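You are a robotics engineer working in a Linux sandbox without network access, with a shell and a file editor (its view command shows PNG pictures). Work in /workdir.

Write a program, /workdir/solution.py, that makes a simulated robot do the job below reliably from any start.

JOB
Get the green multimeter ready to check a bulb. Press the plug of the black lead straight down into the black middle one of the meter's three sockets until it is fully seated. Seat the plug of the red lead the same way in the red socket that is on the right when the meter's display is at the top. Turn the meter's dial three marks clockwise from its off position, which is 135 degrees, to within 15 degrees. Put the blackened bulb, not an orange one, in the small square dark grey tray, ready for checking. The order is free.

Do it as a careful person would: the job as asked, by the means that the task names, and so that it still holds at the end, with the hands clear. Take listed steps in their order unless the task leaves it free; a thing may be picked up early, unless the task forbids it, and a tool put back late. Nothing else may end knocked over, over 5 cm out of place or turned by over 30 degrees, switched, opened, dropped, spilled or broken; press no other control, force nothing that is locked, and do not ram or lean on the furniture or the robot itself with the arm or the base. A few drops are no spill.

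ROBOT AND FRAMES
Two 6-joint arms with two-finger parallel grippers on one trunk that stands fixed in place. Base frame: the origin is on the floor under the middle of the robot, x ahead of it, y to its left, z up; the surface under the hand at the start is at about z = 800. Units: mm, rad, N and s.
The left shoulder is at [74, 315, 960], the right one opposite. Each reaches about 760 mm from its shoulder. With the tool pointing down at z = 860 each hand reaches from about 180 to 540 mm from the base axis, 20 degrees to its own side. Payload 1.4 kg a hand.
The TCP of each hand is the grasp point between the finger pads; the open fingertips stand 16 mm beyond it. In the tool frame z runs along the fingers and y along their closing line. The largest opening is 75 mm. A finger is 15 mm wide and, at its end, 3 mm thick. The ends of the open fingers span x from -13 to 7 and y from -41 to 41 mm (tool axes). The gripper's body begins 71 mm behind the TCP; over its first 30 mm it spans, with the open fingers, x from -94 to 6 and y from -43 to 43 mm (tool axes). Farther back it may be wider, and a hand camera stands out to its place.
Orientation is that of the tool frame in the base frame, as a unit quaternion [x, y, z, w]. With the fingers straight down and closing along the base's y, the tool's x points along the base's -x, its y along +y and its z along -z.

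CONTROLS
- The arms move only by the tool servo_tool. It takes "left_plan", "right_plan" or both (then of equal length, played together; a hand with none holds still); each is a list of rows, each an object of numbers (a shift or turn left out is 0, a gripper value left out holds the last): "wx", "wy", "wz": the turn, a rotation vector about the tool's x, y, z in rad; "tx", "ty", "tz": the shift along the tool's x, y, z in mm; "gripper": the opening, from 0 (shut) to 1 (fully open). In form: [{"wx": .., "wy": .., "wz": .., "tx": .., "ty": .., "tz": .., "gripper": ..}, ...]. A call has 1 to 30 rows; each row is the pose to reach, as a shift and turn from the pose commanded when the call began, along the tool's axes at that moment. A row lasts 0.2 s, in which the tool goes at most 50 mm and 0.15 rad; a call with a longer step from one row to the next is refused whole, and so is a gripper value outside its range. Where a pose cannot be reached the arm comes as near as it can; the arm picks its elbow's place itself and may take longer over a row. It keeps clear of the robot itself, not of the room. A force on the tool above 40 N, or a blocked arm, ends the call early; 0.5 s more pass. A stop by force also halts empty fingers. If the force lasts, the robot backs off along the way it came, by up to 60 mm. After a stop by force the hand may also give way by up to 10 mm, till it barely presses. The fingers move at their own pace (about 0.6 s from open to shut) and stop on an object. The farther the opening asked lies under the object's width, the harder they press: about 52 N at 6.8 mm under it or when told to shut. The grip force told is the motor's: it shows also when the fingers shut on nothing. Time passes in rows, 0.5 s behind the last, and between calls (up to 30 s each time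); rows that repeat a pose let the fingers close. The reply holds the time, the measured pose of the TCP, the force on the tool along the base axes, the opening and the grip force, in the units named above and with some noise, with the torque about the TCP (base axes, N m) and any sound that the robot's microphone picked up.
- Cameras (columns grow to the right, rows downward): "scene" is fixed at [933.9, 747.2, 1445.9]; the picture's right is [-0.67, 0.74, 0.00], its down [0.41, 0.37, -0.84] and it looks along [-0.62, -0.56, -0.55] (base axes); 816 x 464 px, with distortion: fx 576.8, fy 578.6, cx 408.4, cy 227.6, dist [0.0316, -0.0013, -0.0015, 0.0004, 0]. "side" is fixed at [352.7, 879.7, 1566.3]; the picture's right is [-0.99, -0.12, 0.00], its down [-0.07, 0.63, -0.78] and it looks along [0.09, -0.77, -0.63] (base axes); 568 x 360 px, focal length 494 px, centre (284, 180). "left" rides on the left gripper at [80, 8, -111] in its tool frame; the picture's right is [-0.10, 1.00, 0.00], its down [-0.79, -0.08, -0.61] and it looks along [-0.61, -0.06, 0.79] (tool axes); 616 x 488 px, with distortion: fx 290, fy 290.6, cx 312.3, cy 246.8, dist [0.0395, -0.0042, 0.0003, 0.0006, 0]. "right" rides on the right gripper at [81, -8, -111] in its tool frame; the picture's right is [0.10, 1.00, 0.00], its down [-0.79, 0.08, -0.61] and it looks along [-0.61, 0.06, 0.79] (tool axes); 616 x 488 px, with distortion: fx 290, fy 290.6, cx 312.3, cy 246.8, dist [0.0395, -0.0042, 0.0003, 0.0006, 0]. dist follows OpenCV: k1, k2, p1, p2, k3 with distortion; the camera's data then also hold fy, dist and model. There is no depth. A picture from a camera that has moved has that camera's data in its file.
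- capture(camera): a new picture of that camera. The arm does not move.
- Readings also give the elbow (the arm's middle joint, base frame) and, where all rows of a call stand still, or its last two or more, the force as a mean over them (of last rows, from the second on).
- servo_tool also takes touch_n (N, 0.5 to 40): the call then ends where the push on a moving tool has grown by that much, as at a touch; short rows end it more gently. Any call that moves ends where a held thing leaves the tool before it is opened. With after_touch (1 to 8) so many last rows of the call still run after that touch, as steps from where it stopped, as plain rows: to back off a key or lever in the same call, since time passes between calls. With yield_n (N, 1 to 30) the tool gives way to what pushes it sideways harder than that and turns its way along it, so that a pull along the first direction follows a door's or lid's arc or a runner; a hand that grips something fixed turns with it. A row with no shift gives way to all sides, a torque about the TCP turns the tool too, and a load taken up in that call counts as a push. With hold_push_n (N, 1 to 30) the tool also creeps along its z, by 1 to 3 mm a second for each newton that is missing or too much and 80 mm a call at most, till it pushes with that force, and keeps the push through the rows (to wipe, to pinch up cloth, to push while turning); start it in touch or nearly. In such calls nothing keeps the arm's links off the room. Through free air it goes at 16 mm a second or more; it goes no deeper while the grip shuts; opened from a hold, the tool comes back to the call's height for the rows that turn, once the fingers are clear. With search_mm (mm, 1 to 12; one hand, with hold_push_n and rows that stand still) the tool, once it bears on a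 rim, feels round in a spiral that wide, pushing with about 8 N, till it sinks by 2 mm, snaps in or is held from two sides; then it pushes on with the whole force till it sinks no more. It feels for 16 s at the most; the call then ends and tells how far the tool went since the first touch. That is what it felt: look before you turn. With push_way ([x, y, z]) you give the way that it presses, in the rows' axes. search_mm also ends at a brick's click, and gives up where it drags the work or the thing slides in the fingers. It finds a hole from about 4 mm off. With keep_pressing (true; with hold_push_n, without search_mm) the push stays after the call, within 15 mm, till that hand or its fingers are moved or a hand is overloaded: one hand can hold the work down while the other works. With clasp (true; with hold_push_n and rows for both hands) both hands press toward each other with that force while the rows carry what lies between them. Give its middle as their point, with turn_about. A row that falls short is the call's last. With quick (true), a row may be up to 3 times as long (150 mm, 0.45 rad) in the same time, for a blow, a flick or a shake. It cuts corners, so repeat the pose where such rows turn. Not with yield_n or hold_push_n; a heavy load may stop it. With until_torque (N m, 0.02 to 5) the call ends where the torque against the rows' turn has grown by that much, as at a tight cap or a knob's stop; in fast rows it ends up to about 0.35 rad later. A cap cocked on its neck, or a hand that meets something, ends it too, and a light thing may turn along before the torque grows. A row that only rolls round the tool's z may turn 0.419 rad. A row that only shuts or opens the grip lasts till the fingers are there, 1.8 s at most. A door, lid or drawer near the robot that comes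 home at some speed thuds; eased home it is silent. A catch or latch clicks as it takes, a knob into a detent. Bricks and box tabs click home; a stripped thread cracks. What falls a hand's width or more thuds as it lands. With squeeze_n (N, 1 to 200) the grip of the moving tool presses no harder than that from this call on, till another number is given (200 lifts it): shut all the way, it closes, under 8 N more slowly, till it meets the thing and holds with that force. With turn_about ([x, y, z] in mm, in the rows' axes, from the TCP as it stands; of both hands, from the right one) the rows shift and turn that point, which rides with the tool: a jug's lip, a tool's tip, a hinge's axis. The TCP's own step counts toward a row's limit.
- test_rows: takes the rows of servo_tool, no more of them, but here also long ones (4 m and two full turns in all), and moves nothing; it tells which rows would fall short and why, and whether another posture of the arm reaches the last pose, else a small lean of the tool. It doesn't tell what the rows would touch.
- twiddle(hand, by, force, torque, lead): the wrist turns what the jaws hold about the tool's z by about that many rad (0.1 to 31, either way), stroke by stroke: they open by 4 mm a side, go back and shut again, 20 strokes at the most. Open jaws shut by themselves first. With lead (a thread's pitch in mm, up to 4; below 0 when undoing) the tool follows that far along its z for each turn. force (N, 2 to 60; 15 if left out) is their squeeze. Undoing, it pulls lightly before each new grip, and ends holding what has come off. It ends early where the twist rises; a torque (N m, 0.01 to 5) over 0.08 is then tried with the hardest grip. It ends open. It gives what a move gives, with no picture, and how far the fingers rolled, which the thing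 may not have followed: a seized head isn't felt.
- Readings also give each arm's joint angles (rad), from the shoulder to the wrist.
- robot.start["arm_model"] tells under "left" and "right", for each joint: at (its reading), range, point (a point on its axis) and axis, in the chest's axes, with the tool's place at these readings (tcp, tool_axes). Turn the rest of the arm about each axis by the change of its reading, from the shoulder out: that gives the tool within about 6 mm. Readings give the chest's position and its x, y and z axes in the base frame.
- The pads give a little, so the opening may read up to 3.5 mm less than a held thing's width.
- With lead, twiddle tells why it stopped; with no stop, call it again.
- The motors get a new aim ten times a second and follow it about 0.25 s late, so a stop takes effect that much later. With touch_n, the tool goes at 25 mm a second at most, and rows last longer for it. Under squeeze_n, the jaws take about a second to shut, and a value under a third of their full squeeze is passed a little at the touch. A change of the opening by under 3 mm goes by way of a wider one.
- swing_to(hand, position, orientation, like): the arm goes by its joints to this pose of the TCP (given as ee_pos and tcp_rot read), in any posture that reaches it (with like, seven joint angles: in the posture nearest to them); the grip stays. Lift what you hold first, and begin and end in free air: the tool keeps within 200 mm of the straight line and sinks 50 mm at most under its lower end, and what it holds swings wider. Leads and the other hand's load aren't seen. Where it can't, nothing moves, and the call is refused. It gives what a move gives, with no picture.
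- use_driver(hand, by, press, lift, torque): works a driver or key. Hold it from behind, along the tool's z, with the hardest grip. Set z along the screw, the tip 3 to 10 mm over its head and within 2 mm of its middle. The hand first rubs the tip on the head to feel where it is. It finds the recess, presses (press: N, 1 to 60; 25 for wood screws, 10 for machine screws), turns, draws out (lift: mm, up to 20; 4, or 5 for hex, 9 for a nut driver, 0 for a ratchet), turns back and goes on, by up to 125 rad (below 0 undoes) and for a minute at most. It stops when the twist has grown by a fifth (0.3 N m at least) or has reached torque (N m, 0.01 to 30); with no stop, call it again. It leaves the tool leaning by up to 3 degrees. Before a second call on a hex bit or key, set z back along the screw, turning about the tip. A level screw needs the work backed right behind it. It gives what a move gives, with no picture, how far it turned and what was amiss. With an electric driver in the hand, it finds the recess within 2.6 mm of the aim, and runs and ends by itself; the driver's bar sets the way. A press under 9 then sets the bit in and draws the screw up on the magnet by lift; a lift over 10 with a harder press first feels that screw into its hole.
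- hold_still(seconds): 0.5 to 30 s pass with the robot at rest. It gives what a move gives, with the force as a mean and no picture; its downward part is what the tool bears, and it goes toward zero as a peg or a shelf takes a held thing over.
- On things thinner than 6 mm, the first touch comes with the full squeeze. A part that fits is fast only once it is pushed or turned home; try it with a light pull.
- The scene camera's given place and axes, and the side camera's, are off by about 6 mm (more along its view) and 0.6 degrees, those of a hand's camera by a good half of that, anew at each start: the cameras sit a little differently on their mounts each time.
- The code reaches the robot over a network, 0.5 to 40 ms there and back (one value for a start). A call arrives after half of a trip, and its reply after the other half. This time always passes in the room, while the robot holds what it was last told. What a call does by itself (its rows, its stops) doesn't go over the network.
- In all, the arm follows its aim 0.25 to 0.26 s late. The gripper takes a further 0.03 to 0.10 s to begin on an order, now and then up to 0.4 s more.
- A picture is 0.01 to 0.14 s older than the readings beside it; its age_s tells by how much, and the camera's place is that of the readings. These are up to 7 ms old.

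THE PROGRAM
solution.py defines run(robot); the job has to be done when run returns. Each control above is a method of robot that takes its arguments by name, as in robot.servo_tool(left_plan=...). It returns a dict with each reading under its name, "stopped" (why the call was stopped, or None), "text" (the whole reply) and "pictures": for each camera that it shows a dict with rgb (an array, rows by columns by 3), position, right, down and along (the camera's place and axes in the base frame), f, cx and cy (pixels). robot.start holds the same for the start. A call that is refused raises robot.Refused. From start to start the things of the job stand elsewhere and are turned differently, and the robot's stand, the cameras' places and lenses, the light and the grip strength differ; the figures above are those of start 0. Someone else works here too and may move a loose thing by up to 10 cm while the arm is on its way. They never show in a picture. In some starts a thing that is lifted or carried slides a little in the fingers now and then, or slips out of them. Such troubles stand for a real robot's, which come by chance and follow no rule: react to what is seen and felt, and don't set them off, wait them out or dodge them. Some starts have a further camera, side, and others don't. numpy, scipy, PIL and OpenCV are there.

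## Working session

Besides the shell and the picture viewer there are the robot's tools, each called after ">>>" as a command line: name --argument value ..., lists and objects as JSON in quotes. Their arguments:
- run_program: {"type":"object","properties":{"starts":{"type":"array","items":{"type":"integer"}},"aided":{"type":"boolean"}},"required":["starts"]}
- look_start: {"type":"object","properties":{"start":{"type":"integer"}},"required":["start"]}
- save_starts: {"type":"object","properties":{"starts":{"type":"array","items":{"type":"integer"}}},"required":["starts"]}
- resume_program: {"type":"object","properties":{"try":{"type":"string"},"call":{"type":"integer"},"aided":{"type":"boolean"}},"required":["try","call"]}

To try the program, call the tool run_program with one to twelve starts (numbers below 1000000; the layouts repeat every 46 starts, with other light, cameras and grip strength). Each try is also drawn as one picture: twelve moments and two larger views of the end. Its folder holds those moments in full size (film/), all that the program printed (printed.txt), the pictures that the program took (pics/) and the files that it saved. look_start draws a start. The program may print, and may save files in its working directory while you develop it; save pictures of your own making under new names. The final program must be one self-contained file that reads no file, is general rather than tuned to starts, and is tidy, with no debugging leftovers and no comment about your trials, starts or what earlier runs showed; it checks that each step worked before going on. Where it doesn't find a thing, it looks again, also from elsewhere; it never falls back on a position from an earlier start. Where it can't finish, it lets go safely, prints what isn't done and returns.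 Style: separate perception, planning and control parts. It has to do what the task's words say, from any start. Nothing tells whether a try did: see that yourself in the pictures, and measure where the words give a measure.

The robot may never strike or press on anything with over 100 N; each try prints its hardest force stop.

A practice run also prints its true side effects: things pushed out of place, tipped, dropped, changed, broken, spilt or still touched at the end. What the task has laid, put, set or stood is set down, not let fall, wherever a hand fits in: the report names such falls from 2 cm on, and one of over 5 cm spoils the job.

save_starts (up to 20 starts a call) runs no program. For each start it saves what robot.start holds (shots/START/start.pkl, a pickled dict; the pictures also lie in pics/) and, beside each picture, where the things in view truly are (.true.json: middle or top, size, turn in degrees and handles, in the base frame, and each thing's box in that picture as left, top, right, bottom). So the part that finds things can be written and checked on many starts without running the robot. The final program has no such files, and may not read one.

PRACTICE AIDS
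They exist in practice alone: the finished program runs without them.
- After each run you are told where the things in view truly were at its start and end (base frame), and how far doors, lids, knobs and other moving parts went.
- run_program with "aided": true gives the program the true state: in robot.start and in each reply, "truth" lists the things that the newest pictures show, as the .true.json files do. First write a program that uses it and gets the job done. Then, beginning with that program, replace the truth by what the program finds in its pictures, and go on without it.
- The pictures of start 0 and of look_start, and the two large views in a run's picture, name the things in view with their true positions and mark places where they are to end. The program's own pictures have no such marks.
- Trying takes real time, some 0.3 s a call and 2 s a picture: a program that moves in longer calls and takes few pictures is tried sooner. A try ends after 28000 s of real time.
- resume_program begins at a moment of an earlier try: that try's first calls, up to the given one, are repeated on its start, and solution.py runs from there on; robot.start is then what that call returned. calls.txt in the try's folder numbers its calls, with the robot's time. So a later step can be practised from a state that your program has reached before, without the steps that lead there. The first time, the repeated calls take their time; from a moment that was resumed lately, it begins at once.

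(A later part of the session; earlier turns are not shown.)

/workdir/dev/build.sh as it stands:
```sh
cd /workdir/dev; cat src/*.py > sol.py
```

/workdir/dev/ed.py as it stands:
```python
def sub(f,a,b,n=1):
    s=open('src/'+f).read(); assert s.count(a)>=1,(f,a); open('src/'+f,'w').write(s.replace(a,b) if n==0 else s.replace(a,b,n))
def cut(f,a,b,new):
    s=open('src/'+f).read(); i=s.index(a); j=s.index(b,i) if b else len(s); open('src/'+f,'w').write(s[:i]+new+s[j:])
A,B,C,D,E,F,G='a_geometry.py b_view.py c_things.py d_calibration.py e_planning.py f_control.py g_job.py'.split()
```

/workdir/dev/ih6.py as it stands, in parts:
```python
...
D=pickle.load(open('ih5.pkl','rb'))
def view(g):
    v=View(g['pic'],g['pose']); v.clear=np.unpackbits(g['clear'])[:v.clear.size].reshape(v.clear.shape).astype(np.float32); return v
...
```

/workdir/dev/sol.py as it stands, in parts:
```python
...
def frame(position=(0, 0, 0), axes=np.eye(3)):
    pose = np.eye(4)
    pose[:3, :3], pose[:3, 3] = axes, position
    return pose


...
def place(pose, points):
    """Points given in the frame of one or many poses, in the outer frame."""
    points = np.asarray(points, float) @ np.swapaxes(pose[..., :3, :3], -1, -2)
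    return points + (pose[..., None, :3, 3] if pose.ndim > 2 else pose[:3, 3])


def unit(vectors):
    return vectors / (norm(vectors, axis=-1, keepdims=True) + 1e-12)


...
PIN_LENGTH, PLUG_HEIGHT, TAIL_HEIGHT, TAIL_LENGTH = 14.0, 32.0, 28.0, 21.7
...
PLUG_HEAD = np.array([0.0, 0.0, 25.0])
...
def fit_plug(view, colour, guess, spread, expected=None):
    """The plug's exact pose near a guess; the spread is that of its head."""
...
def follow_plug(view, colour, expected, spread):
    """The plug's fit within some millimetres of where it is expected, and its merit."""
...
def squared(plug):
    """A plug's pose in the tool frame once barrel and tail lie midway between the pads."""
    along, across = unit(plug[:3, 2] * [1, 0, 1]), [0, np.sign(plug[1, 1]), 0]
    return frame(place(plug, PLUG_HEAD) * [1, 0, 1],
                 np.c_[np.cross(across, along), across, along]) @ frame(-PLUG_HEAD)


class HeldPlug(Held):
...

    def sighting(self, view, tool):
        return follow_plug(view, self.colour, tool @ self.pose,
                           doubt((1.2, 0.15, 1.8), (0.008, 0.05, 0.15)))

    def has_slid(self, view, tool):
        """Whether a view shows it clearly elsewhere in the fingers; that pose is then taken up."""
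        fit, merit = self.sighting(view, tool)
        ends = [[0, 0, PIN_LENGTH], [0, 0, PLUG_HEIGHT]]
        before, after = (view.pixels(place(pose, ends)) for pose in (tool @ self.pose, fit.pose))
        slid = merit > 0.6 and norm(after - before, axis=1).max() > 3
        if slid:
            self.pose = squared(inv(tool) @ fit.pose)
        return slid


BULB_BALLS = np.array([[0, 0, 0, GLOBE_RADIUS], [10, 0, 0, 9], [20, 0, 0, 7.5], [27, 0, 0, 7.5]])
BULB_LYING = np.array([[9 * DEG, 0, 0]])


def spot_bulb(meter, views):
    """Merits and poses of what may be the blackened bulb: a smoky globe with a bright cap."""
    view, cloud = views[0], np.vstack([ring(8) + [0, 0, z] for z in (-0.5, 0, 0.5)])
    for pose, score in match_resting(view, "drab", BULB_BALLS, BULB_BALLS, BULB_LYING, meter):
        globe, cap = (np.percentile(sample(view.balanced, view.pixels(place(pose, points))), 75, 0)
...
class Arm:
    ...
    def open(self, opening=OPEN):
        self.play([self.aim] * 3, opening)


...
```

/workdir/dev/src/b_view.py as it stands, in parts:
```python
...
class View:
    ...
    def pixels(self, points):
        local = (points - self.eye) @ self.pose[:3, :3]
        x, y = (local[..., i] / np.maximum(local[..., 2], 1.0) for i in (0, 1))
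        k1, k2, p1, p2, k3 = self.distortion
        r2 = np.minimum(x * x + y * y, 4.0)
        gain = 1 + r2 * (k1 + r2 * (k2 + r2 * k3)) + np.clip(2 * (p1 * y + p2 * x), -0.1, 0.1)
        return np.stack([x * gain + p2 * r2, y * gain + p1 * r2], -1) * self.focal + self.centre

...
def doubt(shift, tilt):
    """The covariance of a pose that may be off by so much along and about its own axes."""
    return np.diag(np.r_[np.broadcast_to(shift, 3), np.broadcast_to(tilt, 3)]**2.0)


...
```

```bash
cd /workdir/dev; cat src/e_planning.py
```

```text
# ======================================================================================
# Planning
# ======================================================================================

TRAVEL_Z = 905.0  # with the TCP this high the hand clears everything on the bench
CARRY_Z = 868.0  # with its pin this high a carried plug does
LEAD_Z = 935.0  # and from this height its lead hangs clear of what lies near
PRESSING_REACH = 645.0  # farther from its shoulder the soft arm cannot press a plug home
LEADS_FROM = np.array([WORK_AREA[1, 0], 250.0])  # the leads come from the far left of the bench
Box = namedtuple("Box", "pose half")


def box(pose, middle, half):
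    return Box(pose @ frame(middle), np.array(half, float))


def plug_boxes(plug):
    return [box(plug, (0, 0, PLUG_HEIGHT / 2), (4.6, 4.6, PLUG_HEIGHT / 2)),
            box(plug, (14, 0, TAIL_HEIGHT), (14, 3, 3.5))]


def meter_boxes(meter, seated=()):
    """First the sweep of the dial's bar, then its disc, the case, the buttons, the seated plugs."""
    return [box(meter, DIAL, (19, 19, 14)), box(meter, DIAL, (19, 19, 4.5)),
            box(meter, (0, 0, -19), (*METER_HALF, 20)), box(meter, (0, 26.5, 0), (34, 7, 6)),
            *(part for plug in seated for part in plug_boxes(meter @ plug))]


def tray_boxes(tray):
    return [box(tray @ turn("z", k * np.pi / 2), (TRAY_HALF - 2, 0, 0),
                (2, TRAY_HALF, TRAY_HEIGHT / 2)) for k in range(4)]


@cache
def hand_points(hand, opening):
    """Points all over a hand, in the tool frame."""
    lines = [np.linspace(a, b, 7) for part in hand_parts(hand, opening)
             for a, b in combinations(part, 2)]
    return np.unique(np.vstack(lines).round(1), axis=0)


def gaps(points, boxes):
    """How far each point is from the nearest box."""
    return np.min([(np.abs(place(inv(b.pose), points)) - b.half).max(1) for b in boxes], 0)


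def fingertip_pose(point, heading, lean):
    """The tool pose that puts the lowest part of the fingertips at this point."""
    lowest = np.array([np.clip(1 + 12 * lean, -5, 6.8), 0, 15])
    pose = tool_pose(point, heading, lean) @ frame(-lowest)
    return raised(pose, point[2] - place(pose, FINGER)[:, 2].min())


def plug_hold(heading, lean):
    """The tool's pose in a plug's frame for a hold on its barrel."""
    return fingertip_pose(18.5 * UP, heading, lean)


def tail_hold(plug, cant, lean, heading):
    """The tool's pose in a lying plug's frame for a hold from above on its tail."""
    along = 17 - 2.5 * np.cos(heading) + 6 * abs(np.sin(heading))  # clear of the barrel
    spot = frame(place(plug, (along, 0, TAIL_HEIGHT))) @ turn("z", bearing(plug[:, 0]) + heading)
    return inv(plug) @ spot @ turn("x", cant) @ fingertip_pose(-2.5 * UP, 0, lean)


def loose_hold(hold):
    """From a hold on a standing plug, the tool's pose with the fingers upright round its tail."""
    root, cant = TAIL_HEIGHT * UP, np.arctan2(hold[1, 2], -hold[2, 2])
    upright = frame(root + [8, 0, 0]) @ turn("x", -cant) @ frame(-root) @ hold
    return raised(upright, PIN_LENGTH - place(upright, FINGER)[:, 2].min())


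def globe_hold(heading, lean, cant):
    """The tool's pose in a bulb's frame for a hold on its globe, canted to one side."""
    return turn("z", heading) @ turn("x", cant) @ fingertip_pose((8 * abs(cant) - 8) * UP, 0, lean)


def park_pose(hand):
    return tool_pose((290, 390 * SIDE[hand], 960), 0.35 * SIDE[hand], 0.2)


def cheapest(options, trouble):
    """The rest of the option whose first entry, its cost, is least."""
    best = min(options, key=lambda option: option[0], default=[np.inf])
    if best[0] == np.inf:
        raise Stuck(trouble)
    return best[1:] if len(best) > 2 else best[1]


class HoleSearch:
    """Weighs where a socket's hole is, from where a pin was set down round its expected place."""

    SPOTS = np.moveaxis(np.mgrid[-10:10.1:0.25, -5:5.1:0.25], 0, -1)
    TOUCH = -1.0  # the height at which a pin reads when it stands on the meter's face

    def __init__(self, to_camera):
        self.slope = to_camera[2] / to_camera[0]
        self.aims, self.tips = [], []

    @property
    def face(self):
        return np.percentile([tip[2] for tip in self.tips], 70) if self.tips else self.TOUCH

    def sunk(self, tip):
        return self.face - tip[2] > 2.4 and not self.astray(tip)

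    def astray(self, tip):
        return (abs(tip[:2]) > self.SPOTS[-1, -1] + 3).any()

    def missed(self, tip):
        """Take note of where the pin stood after the last aim."""
        if self.astray(tip):
            self.aims.pop()
        else:
            self.tips.append(tip)

    def aim(self):
        """Where to set the pin down next, allowing for how it strayed the last times."""
        odds = (1 + ((self.SPOTS / [3.5, 1.8])**2).sum(-1))**-2.5
        if self.tips:  # a pin that reads too high or low was misjudged along the sight line
            surprise = self.SPOTS[..., 0] * self.slope - (self.face - self.TOUCH)
            odds *= 0.03 + np.exp(-0.5 * (surprise / 1.0)**2)
        for tip in self.tips:
            near = np.exp(-(norm(self.SPOTS - tip[:2], axis=-1) / 1.4)**4)
            odds *= 1 + near * (3 if self.sunk(tip) else -0.9)
        best = self.SPOTS.reshape(-1, 2)[cv2.GaussianBlur(odds, (0, 0), 3).argmax()]
        strays = [tip[:2] - aim for aim, tip in zip(self.aims, self.tips)][-4:]
        self.aims.append(best - sum(strays) / (len(strays) + 0.7))
        return np.r_[self.aims[-1], self.face]


class Planner:
    """Chooses poses that an arm reaches with room to spare and that touch nothing."""

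    def __init__(self, calibration):
        self.calibration = calibration

    def slack(self, hand, pose):
        """How far the joints are from their limits at this pose."""
        joints = self.calibration.joints(hand, pose)
        return np.minimum(joints - JOINT_LOW, JOINT_HIGH - joints).min()

    def cost(self, hand, pose, opening, boxes, lift=12.0):
        """How awkward it is to come down into a pose; infinite where that cannot be done."""
        slack = min(self.slack(hand, pose), self.slack(hand, raised(pose, lift)))
        if slack < 0.04:
            return np.inf
        points = hand_points(hand, opening)
        placed = place(pose, points)
        room = np.minimum(gaps(placed, boxes), placed[:, 2] - BENCH_Z + 4)
        room = (room - 0.035 * norm(points, axis=1)).min()
        return np.inf if room < 0 else 0.15 / slack + 2 / (1 + room)

    def viewpoint(self, hand, target, swing, distance):
        """A pose high over the bench from which the hand's camera has the target in sight."""
        spot = camera_mount(hand)[:3, 3] + distance * np.array([-0.27, 0, 0.96])
        outward = bearing(target - arm_root(hand))
        options = []
        for lean, share, back in product(range(-5, 51, 5), (1, 0.5, 0), range(0, 451, 30)):
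            pose = tool_pose(target, outward + share * swing, lean * DEG) @ frame(-spot)
            pose[:3, 3] -= back * turn("z", outward)[:3, 0]
            pose[2, 3] = max(pose[2, 3], TRAVEL_Z - 10)
            if self.slack(hand, pose) > 0.1:
                options.append((abs(lean - 5) + 25 * (1 - share) + back / 2, pose))
        return cheapest(options, "no place to look from")

    def dial_stroke(self, meters, angles, seated):
        """The hand, its opening and its poses that take the dial's bar through these places of
        the meter and these angles, as far as one hold allows."""
        options = []
        for hand, quarter, lean in product(SIDE, range(4), range(0, 51, 5)):
            opening = 60 if quarter % 2 else 28  # across the bar's ends, or its sides
            poses = [meter @ fingertip_pose(DIAL + 7 * UP, quarter * np.pi / 2 - angle, lean * DEG)
                     for meter, angle in zip(meters, angles)]
            costs = list(takewhile(np.isfinite, (
                self.cost(hand, pose, opening, meter_boxes(meter, seated)[1:])
                for meter, pose in zip(meters, poses))))
            count = len(costs) if len(costs) == len(poses) else (len(costs) - 1) // 3 * 3 + 1
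            if count > 1:
                options.append((max(costs[:count]) + lean / 30 + 1.5 * (quarter % 2) - 0.4 * count,
                                hand, opening, np.array(poses[:count])))
        return cheapest(options, "the dial is out of reach")

    def meter_shift(self, tray):
        """How the meter must be moved for the left hand to be able to press the plugs home."""
        meter = self.calibration.meter()
        sockets = place(meter, [SOCKETS["black"], SOCKETS["red"]]) - arm_root("left")
        if norm(sockets[:, :2], axis=1).max() < PRESSING_REACH:
            return np.zeros(3)
        rim = place(meter, square(1, 9) * [*METER_HALF, 0] - 28 * UP)
        options = []
        for shift in (length * way for length in range(20, 221, 5) for way in ring(36)):
            if norm((sockets + shift)[:, :2], axis=1).max() < PRESSING_REACH - 20:
                room = np.inf if tray is None else gaps(rim + shift, [box(tray, 0, TRAY_HALF)])
                options.append((norm(shift) + 2 * max(0, 10 - np.min(room)), shift))
        return cheapest(options, "the meter is out of reach")

    def seating(self, colour, hold, trail, seated):
        """For a hold on a plug, options of cost and its seat on the meter.

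        trail is the tail's heading less the hand's. The lead should run straight back to
        where it comes from: wound round, it would fall across the sockets."""
        meter = self.calibration.meter()
        socket = place(meter, SOCKETS[colour] * [1, 1, 0] - SEATED_DEPTH * UP)
        other = place(meter, SOCKETS["red" if colour == "black" else "black"])
        taken = [part for plug in seated for part in plug_boxes(meter @ plug)]
        outward = bearing(socket - arm_root("left"))
        for swing in np.arange(-110, 111, 10) * DEG:
            yaw = outward + swing - heading_of(hold)
            plug = frame(socket) @ turn("z", yaw)
            toward_other = abs(wrap(yaw - bearing(other - socket)))
            tail = place(plug, between((5, 0, TAIL_HEIGHT), (30, 0, TAIL_HEIGHT), 6))
            if toward_other > 40 * DEG and (not taken or gaps(tail, taken).min() > 5):
                wound = outward + swing + trail - bearing(LEADS_FROM - socket[:2])
                cost = self.cost("left", plug @ hold, 17, meter_boxes(meter, seated), 20)
                blocking = (2 if taken else 20) * ramp(toward_other, 90 * DEG, 40 * DEG)
                stretched = 25 * ramp(self.calibration.joints("left", plug @ hold)[2], 0.8, 0.4)**2
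                yield (cost + 0.3 * swing**2 + 0.5 * wound**2 + blocking + stretched,
                       inv(meter) @ plug)

    def plug_grasp(self, colour, plug, tail, seated, boxes, facing=None):
        """The hold and trail that are best both for taking a standing plug and for seating it.

        The closing fingers turn a plug whose tail lies askew between them. Fingers that are
        round the tail already must keep their heading: facing."""
        outward = bearing(plug[:3, 3] - arm_root("left"))
        options = []
        leans = np.arange(5, 53, 4) * DEG if plug[2, 2] > np.cos(40 * DEG) else ()
        for trail, lean in product(np.arange(-2, 3) * np.pi, leans):
            skews = [skew for skew in np.arange(-60, 61, 10) * DEG
                     if abs(tail + skew - trail - outward) < JOINT_HIGH[5]
                     and (facing is None or skew == 0 and np.cos(tail - trail - facing) > 0)]
            seats = self.seating(colour, plug_hold(-trail, lean), trail, seated) if skews else ()
            later = min((seat[0] for seat in seats), default=np.inf)
            for skew in skews if later < np.inf else ():
                hold = plug_hold(skew - trail, lean)
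                options.append((later + self.cost("left", plug @ hold, 36, boxes) + 8 * skew**2
                                + 3 * (lean - 25 * DEG)**2 + 0.5 * abs(trail), hold, trail))
        return cheapest(options, f"there is no way to grip the {colour} plug")

    def bench_spot_cost(self, spot, home):
        """How awkward it is to work at a spot on the bench; home is where a plug once stood."""
        bench_edge = min(home[0, 3], self.calibration.meter()[0, 3]) - 30  # or nearer still
        cost = norm(spot - home[:3, 3]) / 200 + 3 * ramp(norm(spot - arm_root("left")), 560, 720)
        return cost if spot[0] > bench_edge else np.inf

    def standings(self, plug, home, boxes):
        """Options of cost and a pose on the bench in which a fallen plug is upright, or nearly so.

        From where it lies, or from within reach of where it once stood, it is swung round a point
        along its lead and drawn away from there: bent, the lead would throw it over again."""
        roll = np.arctan2(plug[2, 1], plug[2, 2])
        rests = {0.0} | {roll - np.clip(roll, -most * DEG, most * DEG) for most in (60, 72)}
        swings = np.arange(-90, 91, 15) * DEG
        outward = from_shoulder("left", home)
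        bases = plug, frame(min(0, 520 - norm(outward)) * unit(outward)) @ home
        for base, pull, swing, rest in product(bases, range(0, 121, 40), swings, rests):
            heading = bearing(2 * base[:3, 0] + np.cross(base[:3, 1], UP))
            anchor = frame(place(base, PLUG_HEAD)) @ turn("z", heading) @ frame((100, 0, 0))
            stand = anchor @ turn("z", swing) @ frame((-100 - pull, 0, 0)) @ turn("x", rest)
            soles = place(stand, PLUG_FEET[:, :3])[:, 2] - PLUG_FEET[:, 3]
            stand = raised(stand, BENCH_Z - soles.min())
            if gaps(place(stand, between((-10, 0, 0), (pull + 40, 0, 0), 8)), boxes).min() > 20:
                cost = pull / 100 + swing**2 + 5 * abs(rest)
                yield cost + self.bench_spot_cost(stand[:3, 3], home), stand @ frame(-PLUG_HEAD)

    def righting(self, plug, home, boxes):
        """For a plug that lies badly: how to take it, the hold once shut, where to stand it."""
        grips = [(0, partial(plug_hold, lean=lean * DEG)) for lean in range(-30, 61, 15)]
        if abs(plug[2, 1]) > 0.6 or plug[2, 2] < -0.5:
            grips = [((lean / 20)**2 + 2 * abs(cant), partial(tail_hold, plug, cant, lean * DEG))
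                     for cant in (-0.2, 0, 0.2) for lean in range(0, 46, 15)]
        stands, options = list(self.standings(plug, home, boxes)), []
        for (cost, grip), end in product(grips, (0, np.pi)):
            taking, skew = min((self.cost("left", plug @ grip(end + skew), 24, boxes) + 4 * skew**2,
                                skew) for skew in np.arange(-45, 46, 15) * DEG)
            take, hold = grip(end + skew), grip(end)
            for later, stand in stands if taking < np.inf else ():
                later += self.cost("left", stand @ hold, 19, boxes, 30)
                if later < np.inf:
                    loose = level(stand, BENCH_Z) @ loose_hold(hold)
                    later += min(5, self.cost("left", loose, 19, boxes))
                    options.append((cost + taking + later, take, hold, stand))
        return cheapest(options, "no way to stand a plug up")

    def lead_pull(self, pieces, plug, home, boxes):
        """The tool's poses to take a lead near its plug and to lay it down on the open bench."""
        options = []
        for (merit, piece), end, skew, lean in product(pieces, (0, np.pi), (-0.6, 0, 0.6),
                                                       (0, 0.25, 0.5, 0.7)):
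            if merit > 0.6:
                take = level(piece, BENCH_Z) @ fingertip_pose(np.zeros(3), end + skew, lean)
                cost = self.cost("left", take, 40, boxes) + 3 * lean + 2 * abs(skew) - 5 * merit
                options.append((cost + norm((piece - plug)[:2, 3]) / 25, take))
        take, options = cheapest(options, "a plug cannot be taken, nor can its lead"), []
        for distance, way, swing in product(range(0, 241, 40), ring(12), (-0.8, 0, 0.8)):
            spot = np.r_[home[:2, 3], BENCH_Z + 12] + distance * way
            lay = fingertip_pose(spot, heading_of(take) + swing, 0.2)
            options.append((self.cost("left", lay, 20, boxes) + self.bench_spot_cost(spot, home)
                            + swing**2 + 5 * ramp(gaps([spot], boxes)[0], 120, 30), lay))
        return take, cheapest(options, "there is no room to lay a lead down")

    def bulb_placings(self, hold, tray):
        """Options of cost and the tool's pose with the bulb lying in the tray."""
        boxes = meter_boxes(self.calibration.meter()) + tray_boxes(tray)
        middle = level(tray, BENCH_Z + TRAY_FLOOR + GLOBE_RADIUS)
        for yaw in np.arange(0, 360, 15) * DEG:
            bulb = middle @ turn("z", yaw) @ frame(-BULB_MIDDLE)
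            swing = wrap(heading_of(bulb @ hold) - bearing(tray[:3, 3] - arm_root("right")))
            yield self.cost("right", bulb @ hold, 33, boxes, 35) + 0.2 * swing**2, bulb @ hold

    def bulb_grasp(self, bulb, tray, view):
        """The tool's pose in the frame of the levelled bulb, for a hold on its globe."""
        bulb = level(bulb, bulb[2, 3])
        boxes = meter_boxes(self.calibration.meter()) + tray_boxes(tray)
        options = []
        for angles in product((0, 180), range(-45, 46, 15), range(0, 41, 8), range(-20, 21, 10)):
            end, skew, lean, cant = np.radians(angles)
            hold = globe_hold(end + skew, lean, cant)
            cost = self.cost("right", bulb @ hold, 39, boxes + [box(bulb, (25, 0, -4), (9, 7, 7))])
            if cost < np.inf:
                points = place(bulb @ hold, hand_points("right", 39))
                low = view.pixels(points[points[:, 2] < BENCH_Z + 42])
                cost += 30 * sample(view.blurred("black", 2), low).mean()
                options.append((cost + 3 * skew**2 + 2 * lean + 8 * cant**2, hold))
        options.sort(key=lambda option: option[0])
        return cheapest(((cost + min(c for c, _ in self.bulb_placings(hold, tray)), hold)
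                         for cost, hold in options[:40]), "no way to take the bulb to the tray")
```

```bash
cd /workdir/dev; cat ih8.py; cat ih5.py | head -50; grep -n "def fit_edges" -A42 src/b_view.py; grep -n "def doubt" -A6 src/*.py; cat rec.py
```

```text
from ih6 import *
S=np.arange(-22,22.1,1.5)
def fitp(v,colour,guess,spread,pin):
    head=frame(PLUG_HEAD); f=fit_edges(v,guess@head,partial(plug_outline,colour,pin),spread,(3,2,2)); return f._replace(pose=f.pose@inv(head))
def one(k):
    c=D[k]; out=[]; e0=inv(c['views'][0]['tool'])@c['views'][0]['expected']
    for g in c['views'][:3]:
        v=view(g); T=g['tool']; across=unit(np.cross([0,1,0],place(e0,PLUG_HEAD)-g['mount'][:3,3])); rows=[]
        for s in S:
            st=T@frame(s*across)@e0; row=[]
            for pin in(False,True):
                f=fitp(v,c['colour'],st,doubt((1,0.15,1),(0.008,0.05,0.15)),pin); p=squared(inv(T)@f.pose)
                row+=[f.matched,f.share,silhouette_score(v,c['colour'],(f.pose@frame(PLUG_HEAD))[None],PLUG_BALLS)[0],(p[:3,3]-(c['true'] if c['true'] is not None else e0[:3,3]))@across]
            im=v.blurred(c['colour'],0.5); eye=unit(place(inv(f.pose),v.eye)*[1,1,0]); side=np.cross(UP,eye)
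            def m(pts): return sample(im,v.pixels(place(f.pose,np.vstack(pts)))).mean()
            row+=[m([between(15.5*UP,20*UP,4)+y*side+3.3*eye for y in(-3,3)]),m([between(5*UP,11*UP,4)+y*side+3.3*eye for y in(-3.6,3.6)]),m([between(20*UP,30*UP,5)+y*side+3.3*eye for y in(-2,2)])]
            rows.append(row)
        out.append(rows)
    return np.array(out)
if __name__=='__main__':
    R=Pool().map(one,range(len(D))); pickle.dump(R,open('ih8.pkl','wb'))
from sol import *
import glob,pickle,re
D=[]
for d in sorted(glob.glob('../runs/0[12]*_start*')):
    if int(d[8:11])<18: continue
    try: log=pickle.load(open(d+'/log.pkl','rb'))
    except Exception: continue
    cur=None; right=False
    for l in open(d+'/out.txt'):
        if not l[:1].isdigit(): continue
        i=int(l.split()[0])
        if 'righting' in l: right=True; cur=None
        m=re.search(r'plug grasp lean (\d+) skew (\S+) trail (\S+)',l)
        if m: cur=dict(run=d[8:].replace('start',''),lean=int(m[1]),skew=int(m[2]),trail=int(m[3]),right=right,gr=0,views=[],true=None,taps=0); right=False; D.append(cur)
        if not cur: continue
        if ' grip left' in l and not cur['gr']: cur['gr']=i; cur['width']=float(l.split()[3])
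        if 'pressed' in l: cur['taps']+=1
        if ' follow ' in l and cur['gr'] and not cur['taps']:
            g=log[i][2]['dbg']; p=dict(log[i][2]['pictures']['left']); cur['colour']=g['colour']
            if not cur['views'] or cur['views'][-1]['i']!=i: cur['views'].append(dict(i=i,pic=p,**g))
        if re.search(r'pushed \d+ True',l):
            g=log[i][2]['dbg']
            if g['seen'] is not None: cur['true']=place(g['seen'],SOCKETS[cur['colour']]*[1,1,0]-SEATED_DEPTH*UP); cur['up']=g['seen'][:3,2]
            cur=None
        elif 'SETBACK' in l or 'DROP' in l: cur=None
D=[c for c in D if c['views']]
pickle.dump(D,open('ih5.pkl','wb')); print(len(D),sum(c['true'] is not None for c in D),sum(len(c['views']) for c in D))
171:def fit_edges(view, pose, outline_from, spread, reaches, expected=None):
172-    """Move a shape until its outline lies on the edges in the view.
173-
174-    outline_from gives the outline for an eye in the shape's frame; spread is the covariance
175-    of the expected pose."""
176-    expected, stiffness = pose if expected is None else expected, inv(spread)
177-    nudge = np.array([0.01] * 3 + [1e-4] * 3)
178-    nudges = screw(np.vstack([np.zeros(6), np.diag(nudge)]))
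179-    for reach in reaches:
180-        outline = outline_from(place(inv(pose), view.eye))
181-        edges, normals, found, visible = find_edges(view, pose, outline, reach)
182-        for _ in range(4):
183-            misses = ((view.pixels(place(pose @ nudges, outline.points)) - edges) * normals).sum(-1)
184-            slopes = (misses[1:] - misses[0]) / nudge[:, None]
185-            weights = found / (max(0.5, reach / 4)**2 + misses[0]**2)
186-            spread = inv((slopes * weights) @ slopes.T + stiffness)
187-            pull = (slopes * weights) @ misses[0] + stiffness @ unscrew(inv(expected) @ pose)
188-            pose = pose @ screw(-spread @ pull)
189-    matched = int((found & visible & (np.abs(misses[0]) < 0.9)).sum())
190-    return Fit(pose, spread, matched, matched / max(visible.sum(), 1))
191-
192-
193-# --- The fingers -----------------------------------------------------------------------
194-
195-# A finger's outline as its own camera sees it, with y counted outward from the pad.
196-FINGER_INNER = np.array([[6.8, 0, 14.4], [-5.1, 0, 15.5], [-17.8, 0, 1.4], [-40.4, 0, -33.2]])
197-FINGER_OUTER = np.array([[6, 1.8, 16.6], [6, 7.3, -12.8], [6, 12.4, -25.1], [6, 18.8, -40.2]])
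198-
199-
200-def finger_outline(opening):
201-    pieces = []
202-    for side, (line, way) in product((-1, 1), ((FINGER_INNER, -1), (FINGER_OUTER, 1))):
203-        line = (line + [0, opening / 2, 0]) * [1, side, 1]
204-        for start, end in zip(line, line[1:]):
205-            pieces.append((between(start, end, 10), unit(end - start), [0, side * way, 0], "black"))
206-    return outline_of(pieces)
207-
208-
209-def fit_mount(hand, picture):
210-    """The pose in which a hand's camera really sits, from where its open fingers show."""
211-    view, outline = View(picture, camera_mount(hand)), finger_outline(OPEN)
212-    inside, outside = (outline.points + way * outline.outward for way in (-1.2, 1.2))
213-
src/b_view.py:166:def doubt(shift, tilt):
src/b_view.py-167-    """The covariance of a pose that may be off by so much along and about its own axes."""
src/b_view.py-168-    return np.diag(np.r_[np.broadcast_to(shift, 3), np.broadcast_to(tilt, 3)]**2.0)
src/b_view.py-169-
src/b_view.py-170-
src/b_view.py-171-def fit_edges(view, pose, outline_from, spread, reaches, expected=None):
src/b_view.py-172-    """Move a shape until its outline lies on the edges in the view.
--
src/d_calibration.py:34:    def doubt_meter(self, shift, pose=None):
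src/d_calibration.py-35-        """The meter may have moved by about this much; pose is where it now seems to be."""
src/d_calibration.py-36-        self.spread[self.METER, self.METER] += np.diag(np.square([shift, shift, shift / 150]))
src/d_calibration.py-37-        if pose is not None:
src/d_calibration.py-38-            self.state[self.METER] = *pose[:2, 3], bearing(pose[:, 0])
src/d_calibration.py-39-            self.trusted = dict.fromkeys(SIDE, False)
src/d_calibration.py-40-


import pickle, sys, time, traceback
class Rec:
    def __init__(s,robot):
        s.r=robot; s.start=robot.start; s.Refused=robot.Refused; s.log=[]; s.job=None; s.out=open('out.txt','w'); s.tr={}
    def __getattr__(s,n):
        f=getattr(s.r,n)
        def g(**k):
            out=f(**k); s.log.append((n,k,out))
            for t in out.get('truth',[]):
                if any(w in t['name'] for w in('plug','bulb','tray','probe')) or t['name'].endswith('meter'):
                    o=s.tr.get(t['name']); c=np.array(t['centre'])
                    if o is None or norm(c-o[0])>6 or abs(t['tilt']-o[1])>8:
                        note('   TRUE',t['name'],t['centre'],t['yaw'],t['tilt']); s.tr[t['name']]=c,t['tilt']
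            if n!='capture':
                extra=[l for l in out['text'].split('\n') if not l.startswith(('left_','right_','chest','clock','left joints','right joints','stops so far'))]
                if extra: note('   reply',*extra)
            return out
        return g
    def save(s): pickle.dump([('start',{},s.start)]+s.log,open('log.pkl','wb')); s.out.close()
def note(*a):
    np.set_printoptions(suppress=True,precision=1,linewidth=200)
    print(len(REC.log),*[round(float(x),2) if isinstance(x,(float,np.floating)) else x for x in a],file=REC.out)
def keep(**k): REC.log[-1][2].setdefault('dbg',{}).update(k)
def deg6(T): return None if T is None else unscrew(T)/[1,1,1,DEG,DEG,DEG]
def spy(owner,name,after):
    g=globals(); f=g.get(name) if owner is None else getattr(owner,name,None)
    if f is None: return
    def w(*a,**k):
        r=f(*a,**k); after(r,*a,**k); return r
    if owner is None: g[name]=w
    else: setattr(owner,name,w)
def _look(r,s,hand,*a,**k):
    keep(pose=r[0].pose,tool=s.arms[hand].pose,meter=s.calibration.meter(),clear=np.packbits(r[0].clear>0),seen=r[1],mount=s.mounts[hand])
spy(Eyes,'look',_look)
spy(Eyes,'blank_robot',lambda r,s,*a:keep(pose=r.pose,meter=s.calibration.meter(),clear=np.packbits(r.clear>0)))
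spy(None,'fit_meter',lambda f,v,g,*a:note('  meter fit',*((f.matched,f.share,deg6(inv(g)@f.pose)) if f else ['none'])))
spy(None,'fit_mount',lambda r,h,*a:note('mount',h,r[1],r[0][:3,3]))
spy(None,'spot_meter',lambda r,v:note('spot meter',deg6(r[0]),r[1]))
spy(None,'read_dial',lambda r,*a:note('dial',None if r is None else round(r/DEG)))
def spy_spot(name):
    f=globals()[name]
    def w(*a):
        r=sorted(f(*a),key=lambda c:-c[0]); note(name,a[0] if isinstance(a[0],str) else '',len(a[-1]),*[x for m,p in r[:2] for x in(m,deg6(p).round())]); return r
    globals()[name]=w
_depth=[0]
def _wrap_depth():
    f=spot_plug
    def w(*a):
        _depth[0]+=1
        try: return list(f(*a))
        finally: _depth[0]-=1
    globals()['spot_plug']=w
_wrap_depth()
for _n in('spot_plug','spot_bulb','spot_tray'): spy_spot(_n)
def _follow(r,v,c,e,s,*a,**k):
    if not _depth[0]: note('  follow',c,r[1],r[0].matched,r[0].share,deg6(inv(e)@r[0].pose)); keep(plug=r[0].pose,expected=e,spread=s,colour=c)
spy(None,'follow_plug',_follow)
spy(Planner,'plug_grasp',lambda r,*a:note('plug grasp lean',round(np.arccos(-r[0][2,2])/DEG),'skew',round(wrap(heading_of(r[0])+r[1])/DEG),'trail',round(r[1]/DEG),'tail',round(a[3]/DEG)))
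spy(Planner,'bulb_grasp',lambda r,*a:note('bulb grasp lean',round(np.arccos(-r[2,2])/DEG),'heading',round(bearing(r[:,1])/DEG-90)))
spy(Planner,'dial_stroke',lambda r,*a:note('stroke',r[0],r[1],len(r[2]),'lean',round(np.arccos(-r[2][0][2,2])/DEG)))
spy(Arm,'grip',lambda r,s,*a:note('grip',s.hand,r,s.readings[s.hand+'_finger_force']))
spy(Arm,'settle',lambda r,s,g,*a,**k:note('  settled',s.pose[:3,3]-g[:3,3]))
spy(Setback,'__init__',lambda r,s,*a:note('SETBACK',*a))
def before(owner,name,say):
    f=getattr(owner,name)
    def w(*a,**k):
        say(*a,**k); return f(*a,**k)
    setattr(owner,name,w)
for _n in('tray_bulb','set_dial','seat_plug','return_meter'): before(Job,_n,lambda s,*a,_n=_n:note('STEP',_n,*a))
_force=[0]
before(Arm,'press',lambda s,p,pt,f,*a,**k:_force.__setitem__(0,f))
spy(Job,'pin_place',lambda r,s,*a:note('pressed',r) if _force[0]<10 else note('pushed',_force[0],s.arms['left'].heard('snap'),r[2]))
spy(HoleSearch,'aim',lambda r,s:note('aim',r))
spy(Arm,'land',lambda r,s,p,t,*a:note('landed',place(s.pose,p)-t))
spy(Planner,'righting',lambda r,s,p,*a:note('righting',deg6(p).round(),deg6(r[2]).round()))
spy(Planner,'lead_pull',lambda r,*a:note('DRAW',r[0][:3,3],r[1][:3,3]))
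spy(Job,'as_expected',lambda r,*a:r or note('unexpected'))
_run=run
def run(robot):
    global REC
    REC=Rec(robot)
    try: _run(REC)
    except Exception: note("CRASH",traceback.format_exc())
    finally: REC.save()
```

```bash
cd /workdir/dev; cp -r src src_028; cat ih6.py | head -30; python - <<'E'
from ed import *
cut(C,"    def sighting(self, view, tool):","BULB_BALLS =",'''    def sighting(self, view, tool):
        """The merit and the pose of its best fit in a view, wherever it has slid along the pads."""
        sight = place(self.pose, PLUG_HEAD) - place(inv(tool), view.eye)
        across, options = unit(np.cross([0, 1, 0], sight)), []
        for shift in np.arange(-8, 9) * 1.5:
            fit = fit_plug(view, self.colour, tool @ frame(shift * across) @ self.pose,
                           doubt((1, 0.15, 1), (0.008, 0.05, 0.15)))
            surprise = 0.08 + 0.003 * abs(shift) if shift else 0
            options.append(((fit.matched / 30 + fit.share) / 2 - surprise, fit.pose))
        return max(options, key=lambda option: option[0])

    def has_slid(self, view, tool):
        """Whether a view shows it clearly elsewhere in the fingers; that pose is then taken up."""
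        self.merit, pose = self.sighting(view, tool)
        ends = [[0, 0, PIN_LENGTH], [0, 0, PLUG_HEIGHT]]
        before, after = (view.pixels(place(plug, ends)) for plug in (tool @ self.pose, pose))
        slid = self.merit > 0.5 and norm(after - before, axis=1).max() > 3
        if slid:
            self.pose = squared(inv(tool) @ pose)
        return slid


''')
E
sh build.sh; python ih5.py
cat > ih10.py <<'E'
from ih6 import *
import time
class A: pass
def one(k):
    c=D[k]; e0=inv(c['views'][0]['tool'])@c['views'][0]['expected']
    h=HeldPlug.__new__(HeldPlug); h.colour=c['colour']; h.pose=e0; out=[]
    for g in c['views'][:4]:
        v=view(g); T=g['tool']; t=time.time()
        old=follow_plug(v,h.colour,T@h.pose,doubt((1.2, 0.15, 1.8), (0.008, 0.05, 0.15)))[1]; t1=time.time()
        s=h.has_slid(v,T)
        across=unit(np.cross([0,1,0],place(e0,PLUG_HEAD)-g['mount'][:3,3]))
        ref=c['true'] if c['true'] is not None else e0[:3,3]
        out.append((old,h.merit,s,(h.point-ref)@across,(e0[:3,3]-ref)@across,t1-t,time.time()-t1))
    return out
if __name__=='__main__':
    R=Pool().map(one,range(len(D))); pickle.dump(R,open('ih10.pkl','wb'))
    g=[(c,r) for c,r in zip(D,R) if c['true'] is not None]
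    for j in range(3): print(j,'old',np.percentile([r[j][0] for c,r in g if len(r)>j],[0,2,10,50]).round(2),'new',np.percentile([r[j][1] for c,r in g if len(r)>j],[0,2,10,50]).round(2),'slid',np.mean([r[j][2] for c,r in g if len(r)>j]))
    print('err before',np.percentile([abs(r[-1][4]) for c,r in g],[50,90,98,100]).round(1),'after',np.percentile([abs(r[-1][3]) for c,r in g],[50,90,98,100]).round(1),'time',np.mean([r[0][5:] for c,r in g],0))
    for c,r in zip(D,R):
        if c['true'] is None or abs(r[-1][3])>2.2 or r[0][1]<0.5: print(c['run'],c['colour'][0],'T' if c['true'] is not None else '-',c['lean'],c['skew'],c['trail'],int(c['right']),c['width'],c['views'][0]['i'],' | '.join(f'{a:.2f} {b:.2f} {int(s)} {e:.1f}' for a,b,s,e,*_ in r))
E
python ih10.py
```

```text
from sol import *
import pickle
from multiprocessing import Pool
D=pickle.load(open('ih5.pkl','rb'))
def view(g):
    v=View(g['pic'],g['pose']); v.clear=np.unpackbits(g['clear'])[:v.clear.size].reshape(v.clear.shape).astype(np.float32); return v
def err(c,g,pose):
    if c['true'] is None: return np.nan,np.nan,np.nan
    cam=g['mount'][:3,3]; up=c['up']; tow=unit(np.cross(np.cross(up,(cam-c['true'])*[1,0,1]),up)); t=pose[:3,3]
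    hit=cam+(t-cam)*((c['true']-cam)@up)/((t-cam)@up)
    return (hit-c['true'])@tow,(t-c['true'])@tow,np.arcsin(pose[:3,2]@tow)/DEG
def one(k):
    c=D[k]; out=[]; e0=inv(c['views'][0]['tool'])@c['views'][0]['expected']
    for g in c['views'][:4]:
        v=view(g); row=[g['i'],*err(c,g,e0)]
        for sp in(doubt((1.2,0.15,1.8),(0.008,0.05,0.15)),doubt((5,0.15,5),(0.008,0.12,0.15))):
            f,m=follow_plug(v,c['colour'],g['tool']@e0,sp); p=squared(inv(g['tool'])@f.pose)
            ends=[[0,0,PIN_LENGTH],[0,0,PLUG_HEIGHT]]; px=norm(v.pixels(place(g['tool']@e0,ends))-v.pixels(place(f.pose,ends)),axis=1).max()
            row+=[m,px,*err(c,g,p)]
        out.append(row)
    return np.array(out)
if __name__=='__main__':
    R=Pool().map(one,range(len(D))); pickle.dump(R,open('ih6.pkl','wb'))
181 112 605
0 old [0.48 0.5  0.6  0.74] new [0.29 0.36 0.58 0.9 ] slid 0.03571428571428571
1 old [0.45 0.48 0.54 0.73] new [0.43 0.46 0.51 0.75] slid 0.0
2 old [0.26 0.41 0.51 0.69] new [0.35 0.43 0.47 0.71] slid 0.008928571428571428
err before [0.3 1.1 2.8 5.8] after [0.3 1.  1.6 2.4] time [0.04872222 0.13402003]
018_21 r T 29 0 180 0 8.8 67 0.67 0.47 0 0.3 | 0.72 0.57 0 0.3 | 0.64 0.47 0 0.3 | 0.66 0.47 0 0.3
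018_31 r T 37 10 -180 0 8.6 91 0.52 0.38 0 0.1 | 0.55 0.43 0 0.1 | 0.53 0.35 0 0.1 | 0.53 0.38 0 0.1
018_68 r - 25 50 0 0 9.2 92 0.35 0.58 1 -4.5
019_816 b - 33 0 180 0 9.0 145 0.73 0.71 0 0.0 | 0.71 0.71 0 0.0 | 0.55 0.47 0 0.0 | 0.55 0.36 0 0.0
021_616 b - 49 0 180 0 8.8 124 0.63 0.62 0 0.0 | 0.73 0.81 0 0.0 | 0.66 0.81 0 0.0 | 0.63 0.77 0 0.0
023_46 r - 25 20 0 0 8.7 22 0.72 1.01 0 0.0
023_46 b - 41 0 -180 0 8.7 101 0.69 0.71 0 0.0
023_49 r - 29 0 0 0 8.8 22 0.74 1.01 0 0.0
023_49 r T 29 0 0 0 8.8 47 0.78 1.03 0 -2.4 | 0.77 0.90 0 -2.4 | 0.78 0.92 0 -2.4 | 0.78 0.92 0 -2.4
023_49 b - 25 0 180 0 8.8 83 0.74 0.62 0 0.0
023_49 b - 29 0 180 1 8.8 147 0.53 0.36 0 0.0 | 0.60 0.35 0 0.0 | 0.22 0.58 0 0.0 | 0.19 0.51 0 0.0
023_53 r - 33 0 0 0 9.0 23 0.69 0.91 0 0.0
023_53 b - 37 0 180 0 9.0 97 0.70 0.69 0 0.0
023_58 r - 33 0 -180 0 8.9 21 0.56 0.53 0 0.0
023_58 b - 33 0 0 0 8.9 86 0.82 1.13 0 0.0
024_47 r - 13 -20 0 0 9.0 21 0.62 0.74 0 0.0
024_47 b - 17 10 0 0 9.0 139 0.70 0.88 0 0.0
024_49 r - 29 0 0 0 8.8 22 0.77 1.06 0 0.0
024_49 b - 25 0 180 0 8.8 129 0.78 0.77 0 0.0
024_49 b - 49 -30 180 0 9.0 184 0.48 0.40 0 0.0 | 0.75 0.79 0 0.0 | 0.74 0.79 0 0.0 | 0.74 0.79 0 0.0
024_51 r - 13 0 -180 0 8.8 22 0.78 0.75 0 0.0
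024_51 r T 13 0 -180 1 8.8 87 0.74 0.29 0 0.8 | 0.78 0.79 0 0.8 | 0.73 0.61 0 0.8 | 0.67 0.46 0 0.8
024_51 b - 25 0 0 0 8.8 140 0.79 1.12 0 0.0
024_54 r - 41 0 -180 0 8.8 25 0.49 0.38 0 0.0
024_57 r - 45 0 -180 0 8.9 22 0.25 0.04 0 0.0
024_57 r - 45 0 -180 0 8.9 37 0.22 0.05 0 0.0
024_57 r - 45 0 -180 0 8.9 52 0.28 0.12 0 0.0
024_57 r - 45 0 -180 0 8.9 67 0.36 0.11 0 0.0
024_57 r - 45 0 -180 1 9.2 112 0.44 0.26 0 0.0
024_57 r T 45 0 -180 1 9.0 142 0.50 0.39 0 5.8 | 0.76 0.49 0 5.8 | 0.71 0.50 1 -1.4 | 0.73 0.55 0 -1.4
024_57 b - 37 0 0 0 8.9 195 0.76 0.98 0 0.0
024_60 r - 45 0 -180 0 9.0 22 0.49 0.32 0 0.0
024_60 b - 45 10 0 1 8.8 127 0.81 0.97 0 0.0
025_48 r - 29 0 0 0 8.8 27 0.76 1.10 0 0.0
025_48 b - 25 0 180 0 8.8 166 0.78 0.71 0 0.0
025_49 r - 29 0 0 0 8.8 23 0.76 1.04 0 0.0
025_49 b - 25 0 180 0 8.8 190 0.75 0.65 0 0.0
025_52 r - 33 30 0 0 8.6 23 0.77 1.07 0 0.0
025_52 r - 45 0 -180 0 9.0 56 0.60 0.49 0 0.0 | 0.71 0.69 0 0.0 | 0.71 0.65 0 0.0 | 0.71 0.69 0 0.0
025_52 b - 33 0 0 0 9.0 99 0.72 0.98 0 0.0
025_54 r - 41 0 -180 0 9.1 24 0.47 0.40 0 0.0
025_54 r T 33 40 -180 1 8.8 93 0.62 0.47 0 -0.8 | 0.71 0.47 0 -0.8 | 0.69 0.43 0 -0.8 | 0.64 0.46 0 -0.8
025_54 b - 33 0 180 0 8.8 131 0.69 0.64 0 0.0
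025_57 r - 45 0 -180 0 8.9 23 0.24 0.04 0 0.0 | 0.48 0.38 0 0.0
025_57 r - 49 0 -180 1 8.8 71 0.72 0.73 0 0.0 | 0.79 0.84 0 0.0 | 0.71 0.73 0 0.0 | 0.69 0.71 0 0.0
025_57 b - 29 0 0 0 8.9 277 0.73 1.04 0 0.0
025_60 r - 45 0 -180 0 9.0 24 0.48 0.26 0 0.0
025_60 r - 41 0 180 1 9.1 228 0.61 0.33 0 0.0 | 0.68 0.59 0 0.0 | 0.70 0.63 0 0.0 | 0.67 0.60 0 0.0
025_60 b - 41 10 0 0 9.0 511 0.73 0.83 0 0.0
025_60 b - 49 0 -180 1 8.5 564 0.57 0.48 0 0.0 | 0.54 0.44 0 0.0 | 0.53 0.40 0 0.0 | 0.63 0.55 0 0.0
026_48 r - 29 0 0 0 8.8 23 0.76 1.12 0 0.0
026_48 b - 29 0 180 0 8.8 175 0.72 0.64 0 0.0
026_49 r - 29 0 0 0 8.8 23 0.77 1.04 0 0.0
026_49 b - 25 0 180 0 8.8 107 0.63 0.62 0 0.0
026_52 r - 37 40 0 0 8.6 23 0.79 1.03 1 -2.1
026_52 r - 45 0 -180 1 9.0 107 0.59 0.51 0 0.0 | 0.62 0.53 0 0.0 | 0.65 0.61 0 0.0 | 0.66 0.61 0 0.0
026_52 b - 33 0 0 0 9.0 187 0.67 0.86 0 0.0
026_57 r - 45 0 -180 0 9.1 27 0.25 0.17 0 0.0 | 0.47 0.36 0 0.0
026_57 r - 49 0 -180 1 8.9 78 0.52 0.42 0 0.0 | 0.70 0.67 0 0.0 | 0.69 0.67 0 0.0 | 0.69 0.67 0 0.0
026_57 r - 37 0 -360 1 8.4 602 0.47 0.34 0 0.0 | 0.44 0.59 1 -6.1 | 0.68 0.65 0 -6.1 | 0.77 0.69 0 -6.1
026_57 b - 33 0 0 0 8.9 638 0.78 1.03 0 0.0
026_60 r - 45 0 -180 0 9.0 24 0.44 0.24 0 0.0 | 0.53 0.40 0 0.0
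026_60 r - 45 0 -180 1 8.7 75 0.45 0.52 1 -5.9 | 0.58 0.46 0 -5.9 | 0.62 0.54 0 -5.9 | 0.62 0.54 0 -5.9
026_60 b - 49 10 0 0 8.7 226 0.82 0.93 0 0.0
026_60 b - 49 0 0 0 8.8 264 0.67 0.72 0 0.0 | 0.74 0.77 0 0.0 | 0.78 0.81 0 0.0 | 0.79 0.81 0 0.0
026_60 b - 49 0 0 0 9.0 477 0.65 0.66 0 0.0 | 0.70 0.65 0 0.0 | 0.77 0.65 0 0.0 | 0.77 0.65 0 0.0
026_60 b - 45 -10 180 0 8.8 691 0.70 0.79 0 0.0 | 0.58 0.54 0 0.0 | 0.59 0.61 0 0.0 | 0.57 0.61 0 0.0
027_1023 r - 45 0 -180 0 8.8 93 0.36 0.23 0 0.0 | 0.48 0.38 0 0.0 | 0.65 0.61 0 0.0 | 0.69 0.65 0 0.0
027_1026 r T 45 0 -180 0 8.8 90 0.57 0.49 0 0.8 | 0.66 0.56 0 0.8 | 0.56 0.44 0 0.8 | 0.60 0.53 0 0.8
027_1030 b - 49 0 180 0 9.0 121 0.56 0.61 0 0.0 | 0.72 0.75 0 0.0 | 0.67 0.79 0 0.0 | 0.62 0.73 0 0.0
028_1023 r - 49 0 -180 0 8.8 89 0.34 0.27 0 0.0 | 0.50 0.31 0 0.0 | 0.65 0.60 0 0.0 | 0.62 0.53 0 0.0
028_1034 r - 25 50 0 0 8.9 88 0.49 0.52 1 -5.1 | 0.66 0.58 0 -5.1 | 0.55 0.59 0 -5.1 | 0.56 0.54 0 -5.1
028_1112 r - 41 0 -180 0 9.0 70 0.38 0.19 0 0.0 | 0.45 0.31 0 0.0
028_1112 r T 37 0 -180 0 9.0 97 0.49 0.35 0 -0.2 | 0.64 0.51 0 -0.2 | 0.62 0.47 0 -0.2 | 0.60 0.47 0 -0.2
028_1115 r - 49 0 -180 0 9.1 88 0.35 0.13 0 0.0 | 0.54 0.49 0 0.0 | 0.61 0.44 0 0.0 | 0.60 0.45 0 0.0
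028_1118 r T 45 0 -180 0 8.8 91 0.48 0.35 0 0.7 | 0.63 0.55 0 0.7 | 0.63 0.55 0 0.7 | 0.62 0.55 0 0.7
028_1126 r - 25 50 0 0 8.4 98 0.32 0.49 0 0.0 | 0.31 0.43 0 0.0
028_1126 r - 25 50 0 0 8.8 127 0.63 0.81 1 -4.1 | 0.62 0.64 0 -4.1 | 0.68 0.70 0 -4.1 | 0.62 0.66 0 -4.1
```

```bash
cd /workdir/dev; cat k9.py; python k9.py 2>&1 | tail -40
```

```text
import glob,re,numpy as np,pickle
R=[];N=[]
for f in sorted(glob.glob('../runs/0[12]*_start*/out.txt')):
    run=int(f.split('/')[2][:3])
    if run<18: continue
    cur=None; right=False
    for l in open(f):
        if 'righting' in l: right=True
        m=re.search(r'plug grasp lean (\d+) skew (\S+) trail (\S+)',l)
        if m: cur=dict(lean=int(m[1]),skew=int(m[2]),trail=int(m[3]),fol=[],tips=[],right=right,gr=False); right=False
        if not cur: continue
        m=re.search(r'follow (\w+) (\S+) \S+ \S+ \[([^\]]*)\]',l)
        if m and not cur['gr']: cur['fol'].append(np.array(m[3].split(),float)); cur['c']=m[1]=='red'
        if ' grip left' in l and not cur['gr']: cur['gr']=int(l.split()[0])
        if 'unexpected' in l or 'expected True False' in l: cur['right']=True
        m=re.search(r'pressed \[([^\]]*)\]',l)
        if m: cur['tips'].append(np.array(m[1].split(),float))
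        if re.search(r'pushed \d+ True',l):
            if not cur['right'] and len(cur['fol'])==3:
                sg=1 if cur['trail']%360 else -1
                R.append([cur['c'],cur['lean'],abs(cur['skew']),sg,sg*cur['tips'][-1][0],*[sg*v[0] for v in cur['fol']],cur['tips'][0][2] if len(cur['tips'])>1 else np.nan,cur['tips'][-1][1]*sg]); N.append((f.split('/')[2],cur['gr'],int(l.split()[0])))
            cur=None
R=np.array(R,float); pickle.dump((R,N),open('k9.pkl','wb')); np.set_printoptions(suppress=True,precision=2)
print('colour side lean n | hole toward camera mean sd | shifts 2,3 | corr')
for c in(1,0):
  for sg in(-1,1):
    for lo,hi in((0,27),(27,39),(39,60)):
        m=(R[:,0]==c)&(R[:,3]==sg)&(R[:,1]>lo)&(R[:,1]<=hi)&(R[:,2]<=30)
        if m.sum()>1: print(c,sg,lo,m.sum(),'|',R[m,4].mean().round(1),R[m,4].std().round(1),'|',R[m,6:8].mean(0),R[m,6:8].std(0),'| y',R[m,9].mean().round(1),R[m,9].std().round(1))
m=R[:,2]<=30; A=np.c_[R[m,5:8],np.ones(m.sum())]; print(np.linalg.lstsq(A,R[m,4],rcond=None)[0]); print(R[~m])
colour side lean n | hole toward camera mean sd | shifts 2,3 | corr
1 -1 0 13 | -0.2 1.1 | [ 0.26 -0.88] [0.83 1.68] | y -0.2 0.1
1 -1 27 19 | -0.3 1.2 | [-0.11 -0.67] [0.51 0.4 ] | y -0.2 0.1
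1 -1 39 6 | 0.4 1.0 | [-0.23 -1.  ] [0.23 1.12] | y -0.5 0.1
1 1 0 2 | 1.4 0.2 | [ 0.8  -0.05] [0.1  0.05] | y -0.1 0.1
1 1 27 4 | 2.2 1.0 | [-0.38  1.  ] [0.95 0.65] | y -0.3 0.2
1 1 39 4 | 3.8 2.1 | [0.25 0.27] [0.27 1.57] | y 0.1 0.7
0 -1 0 8 | 0.3 1.2 | [-0.48 -0.15] [0.9  0.37] | y -0.3 0.2
0 -1 27 11 | 0.2 0.6 | [-0.95 -0.2 ] [1.61 2.12] | y -0.2 0.3
0 -1 39 4 | -1.8 1.0 | [-0.85 -2.08] [0.38 0.78] | y -0.2 0.2
0 1 0 6 | 2.7 0.7 | [ 0.4 -0.4] [0.5  0.33] | y -0.0 0.1
0 1 27 14 | 2.6 1.4 | [-0.04  0.01] [0.78 1.09] | y -0.2 0.3
0 1 39 7 | 0.5 3.0 | [-0.67 -0.96] [2.32 1.89] | y -0.2 0.2
[0.29 0.49 0.58 1.06]
[[ 0.  49.  50.   1.   1.6  2.5  0.2  1.2  nan -0.8]]
```

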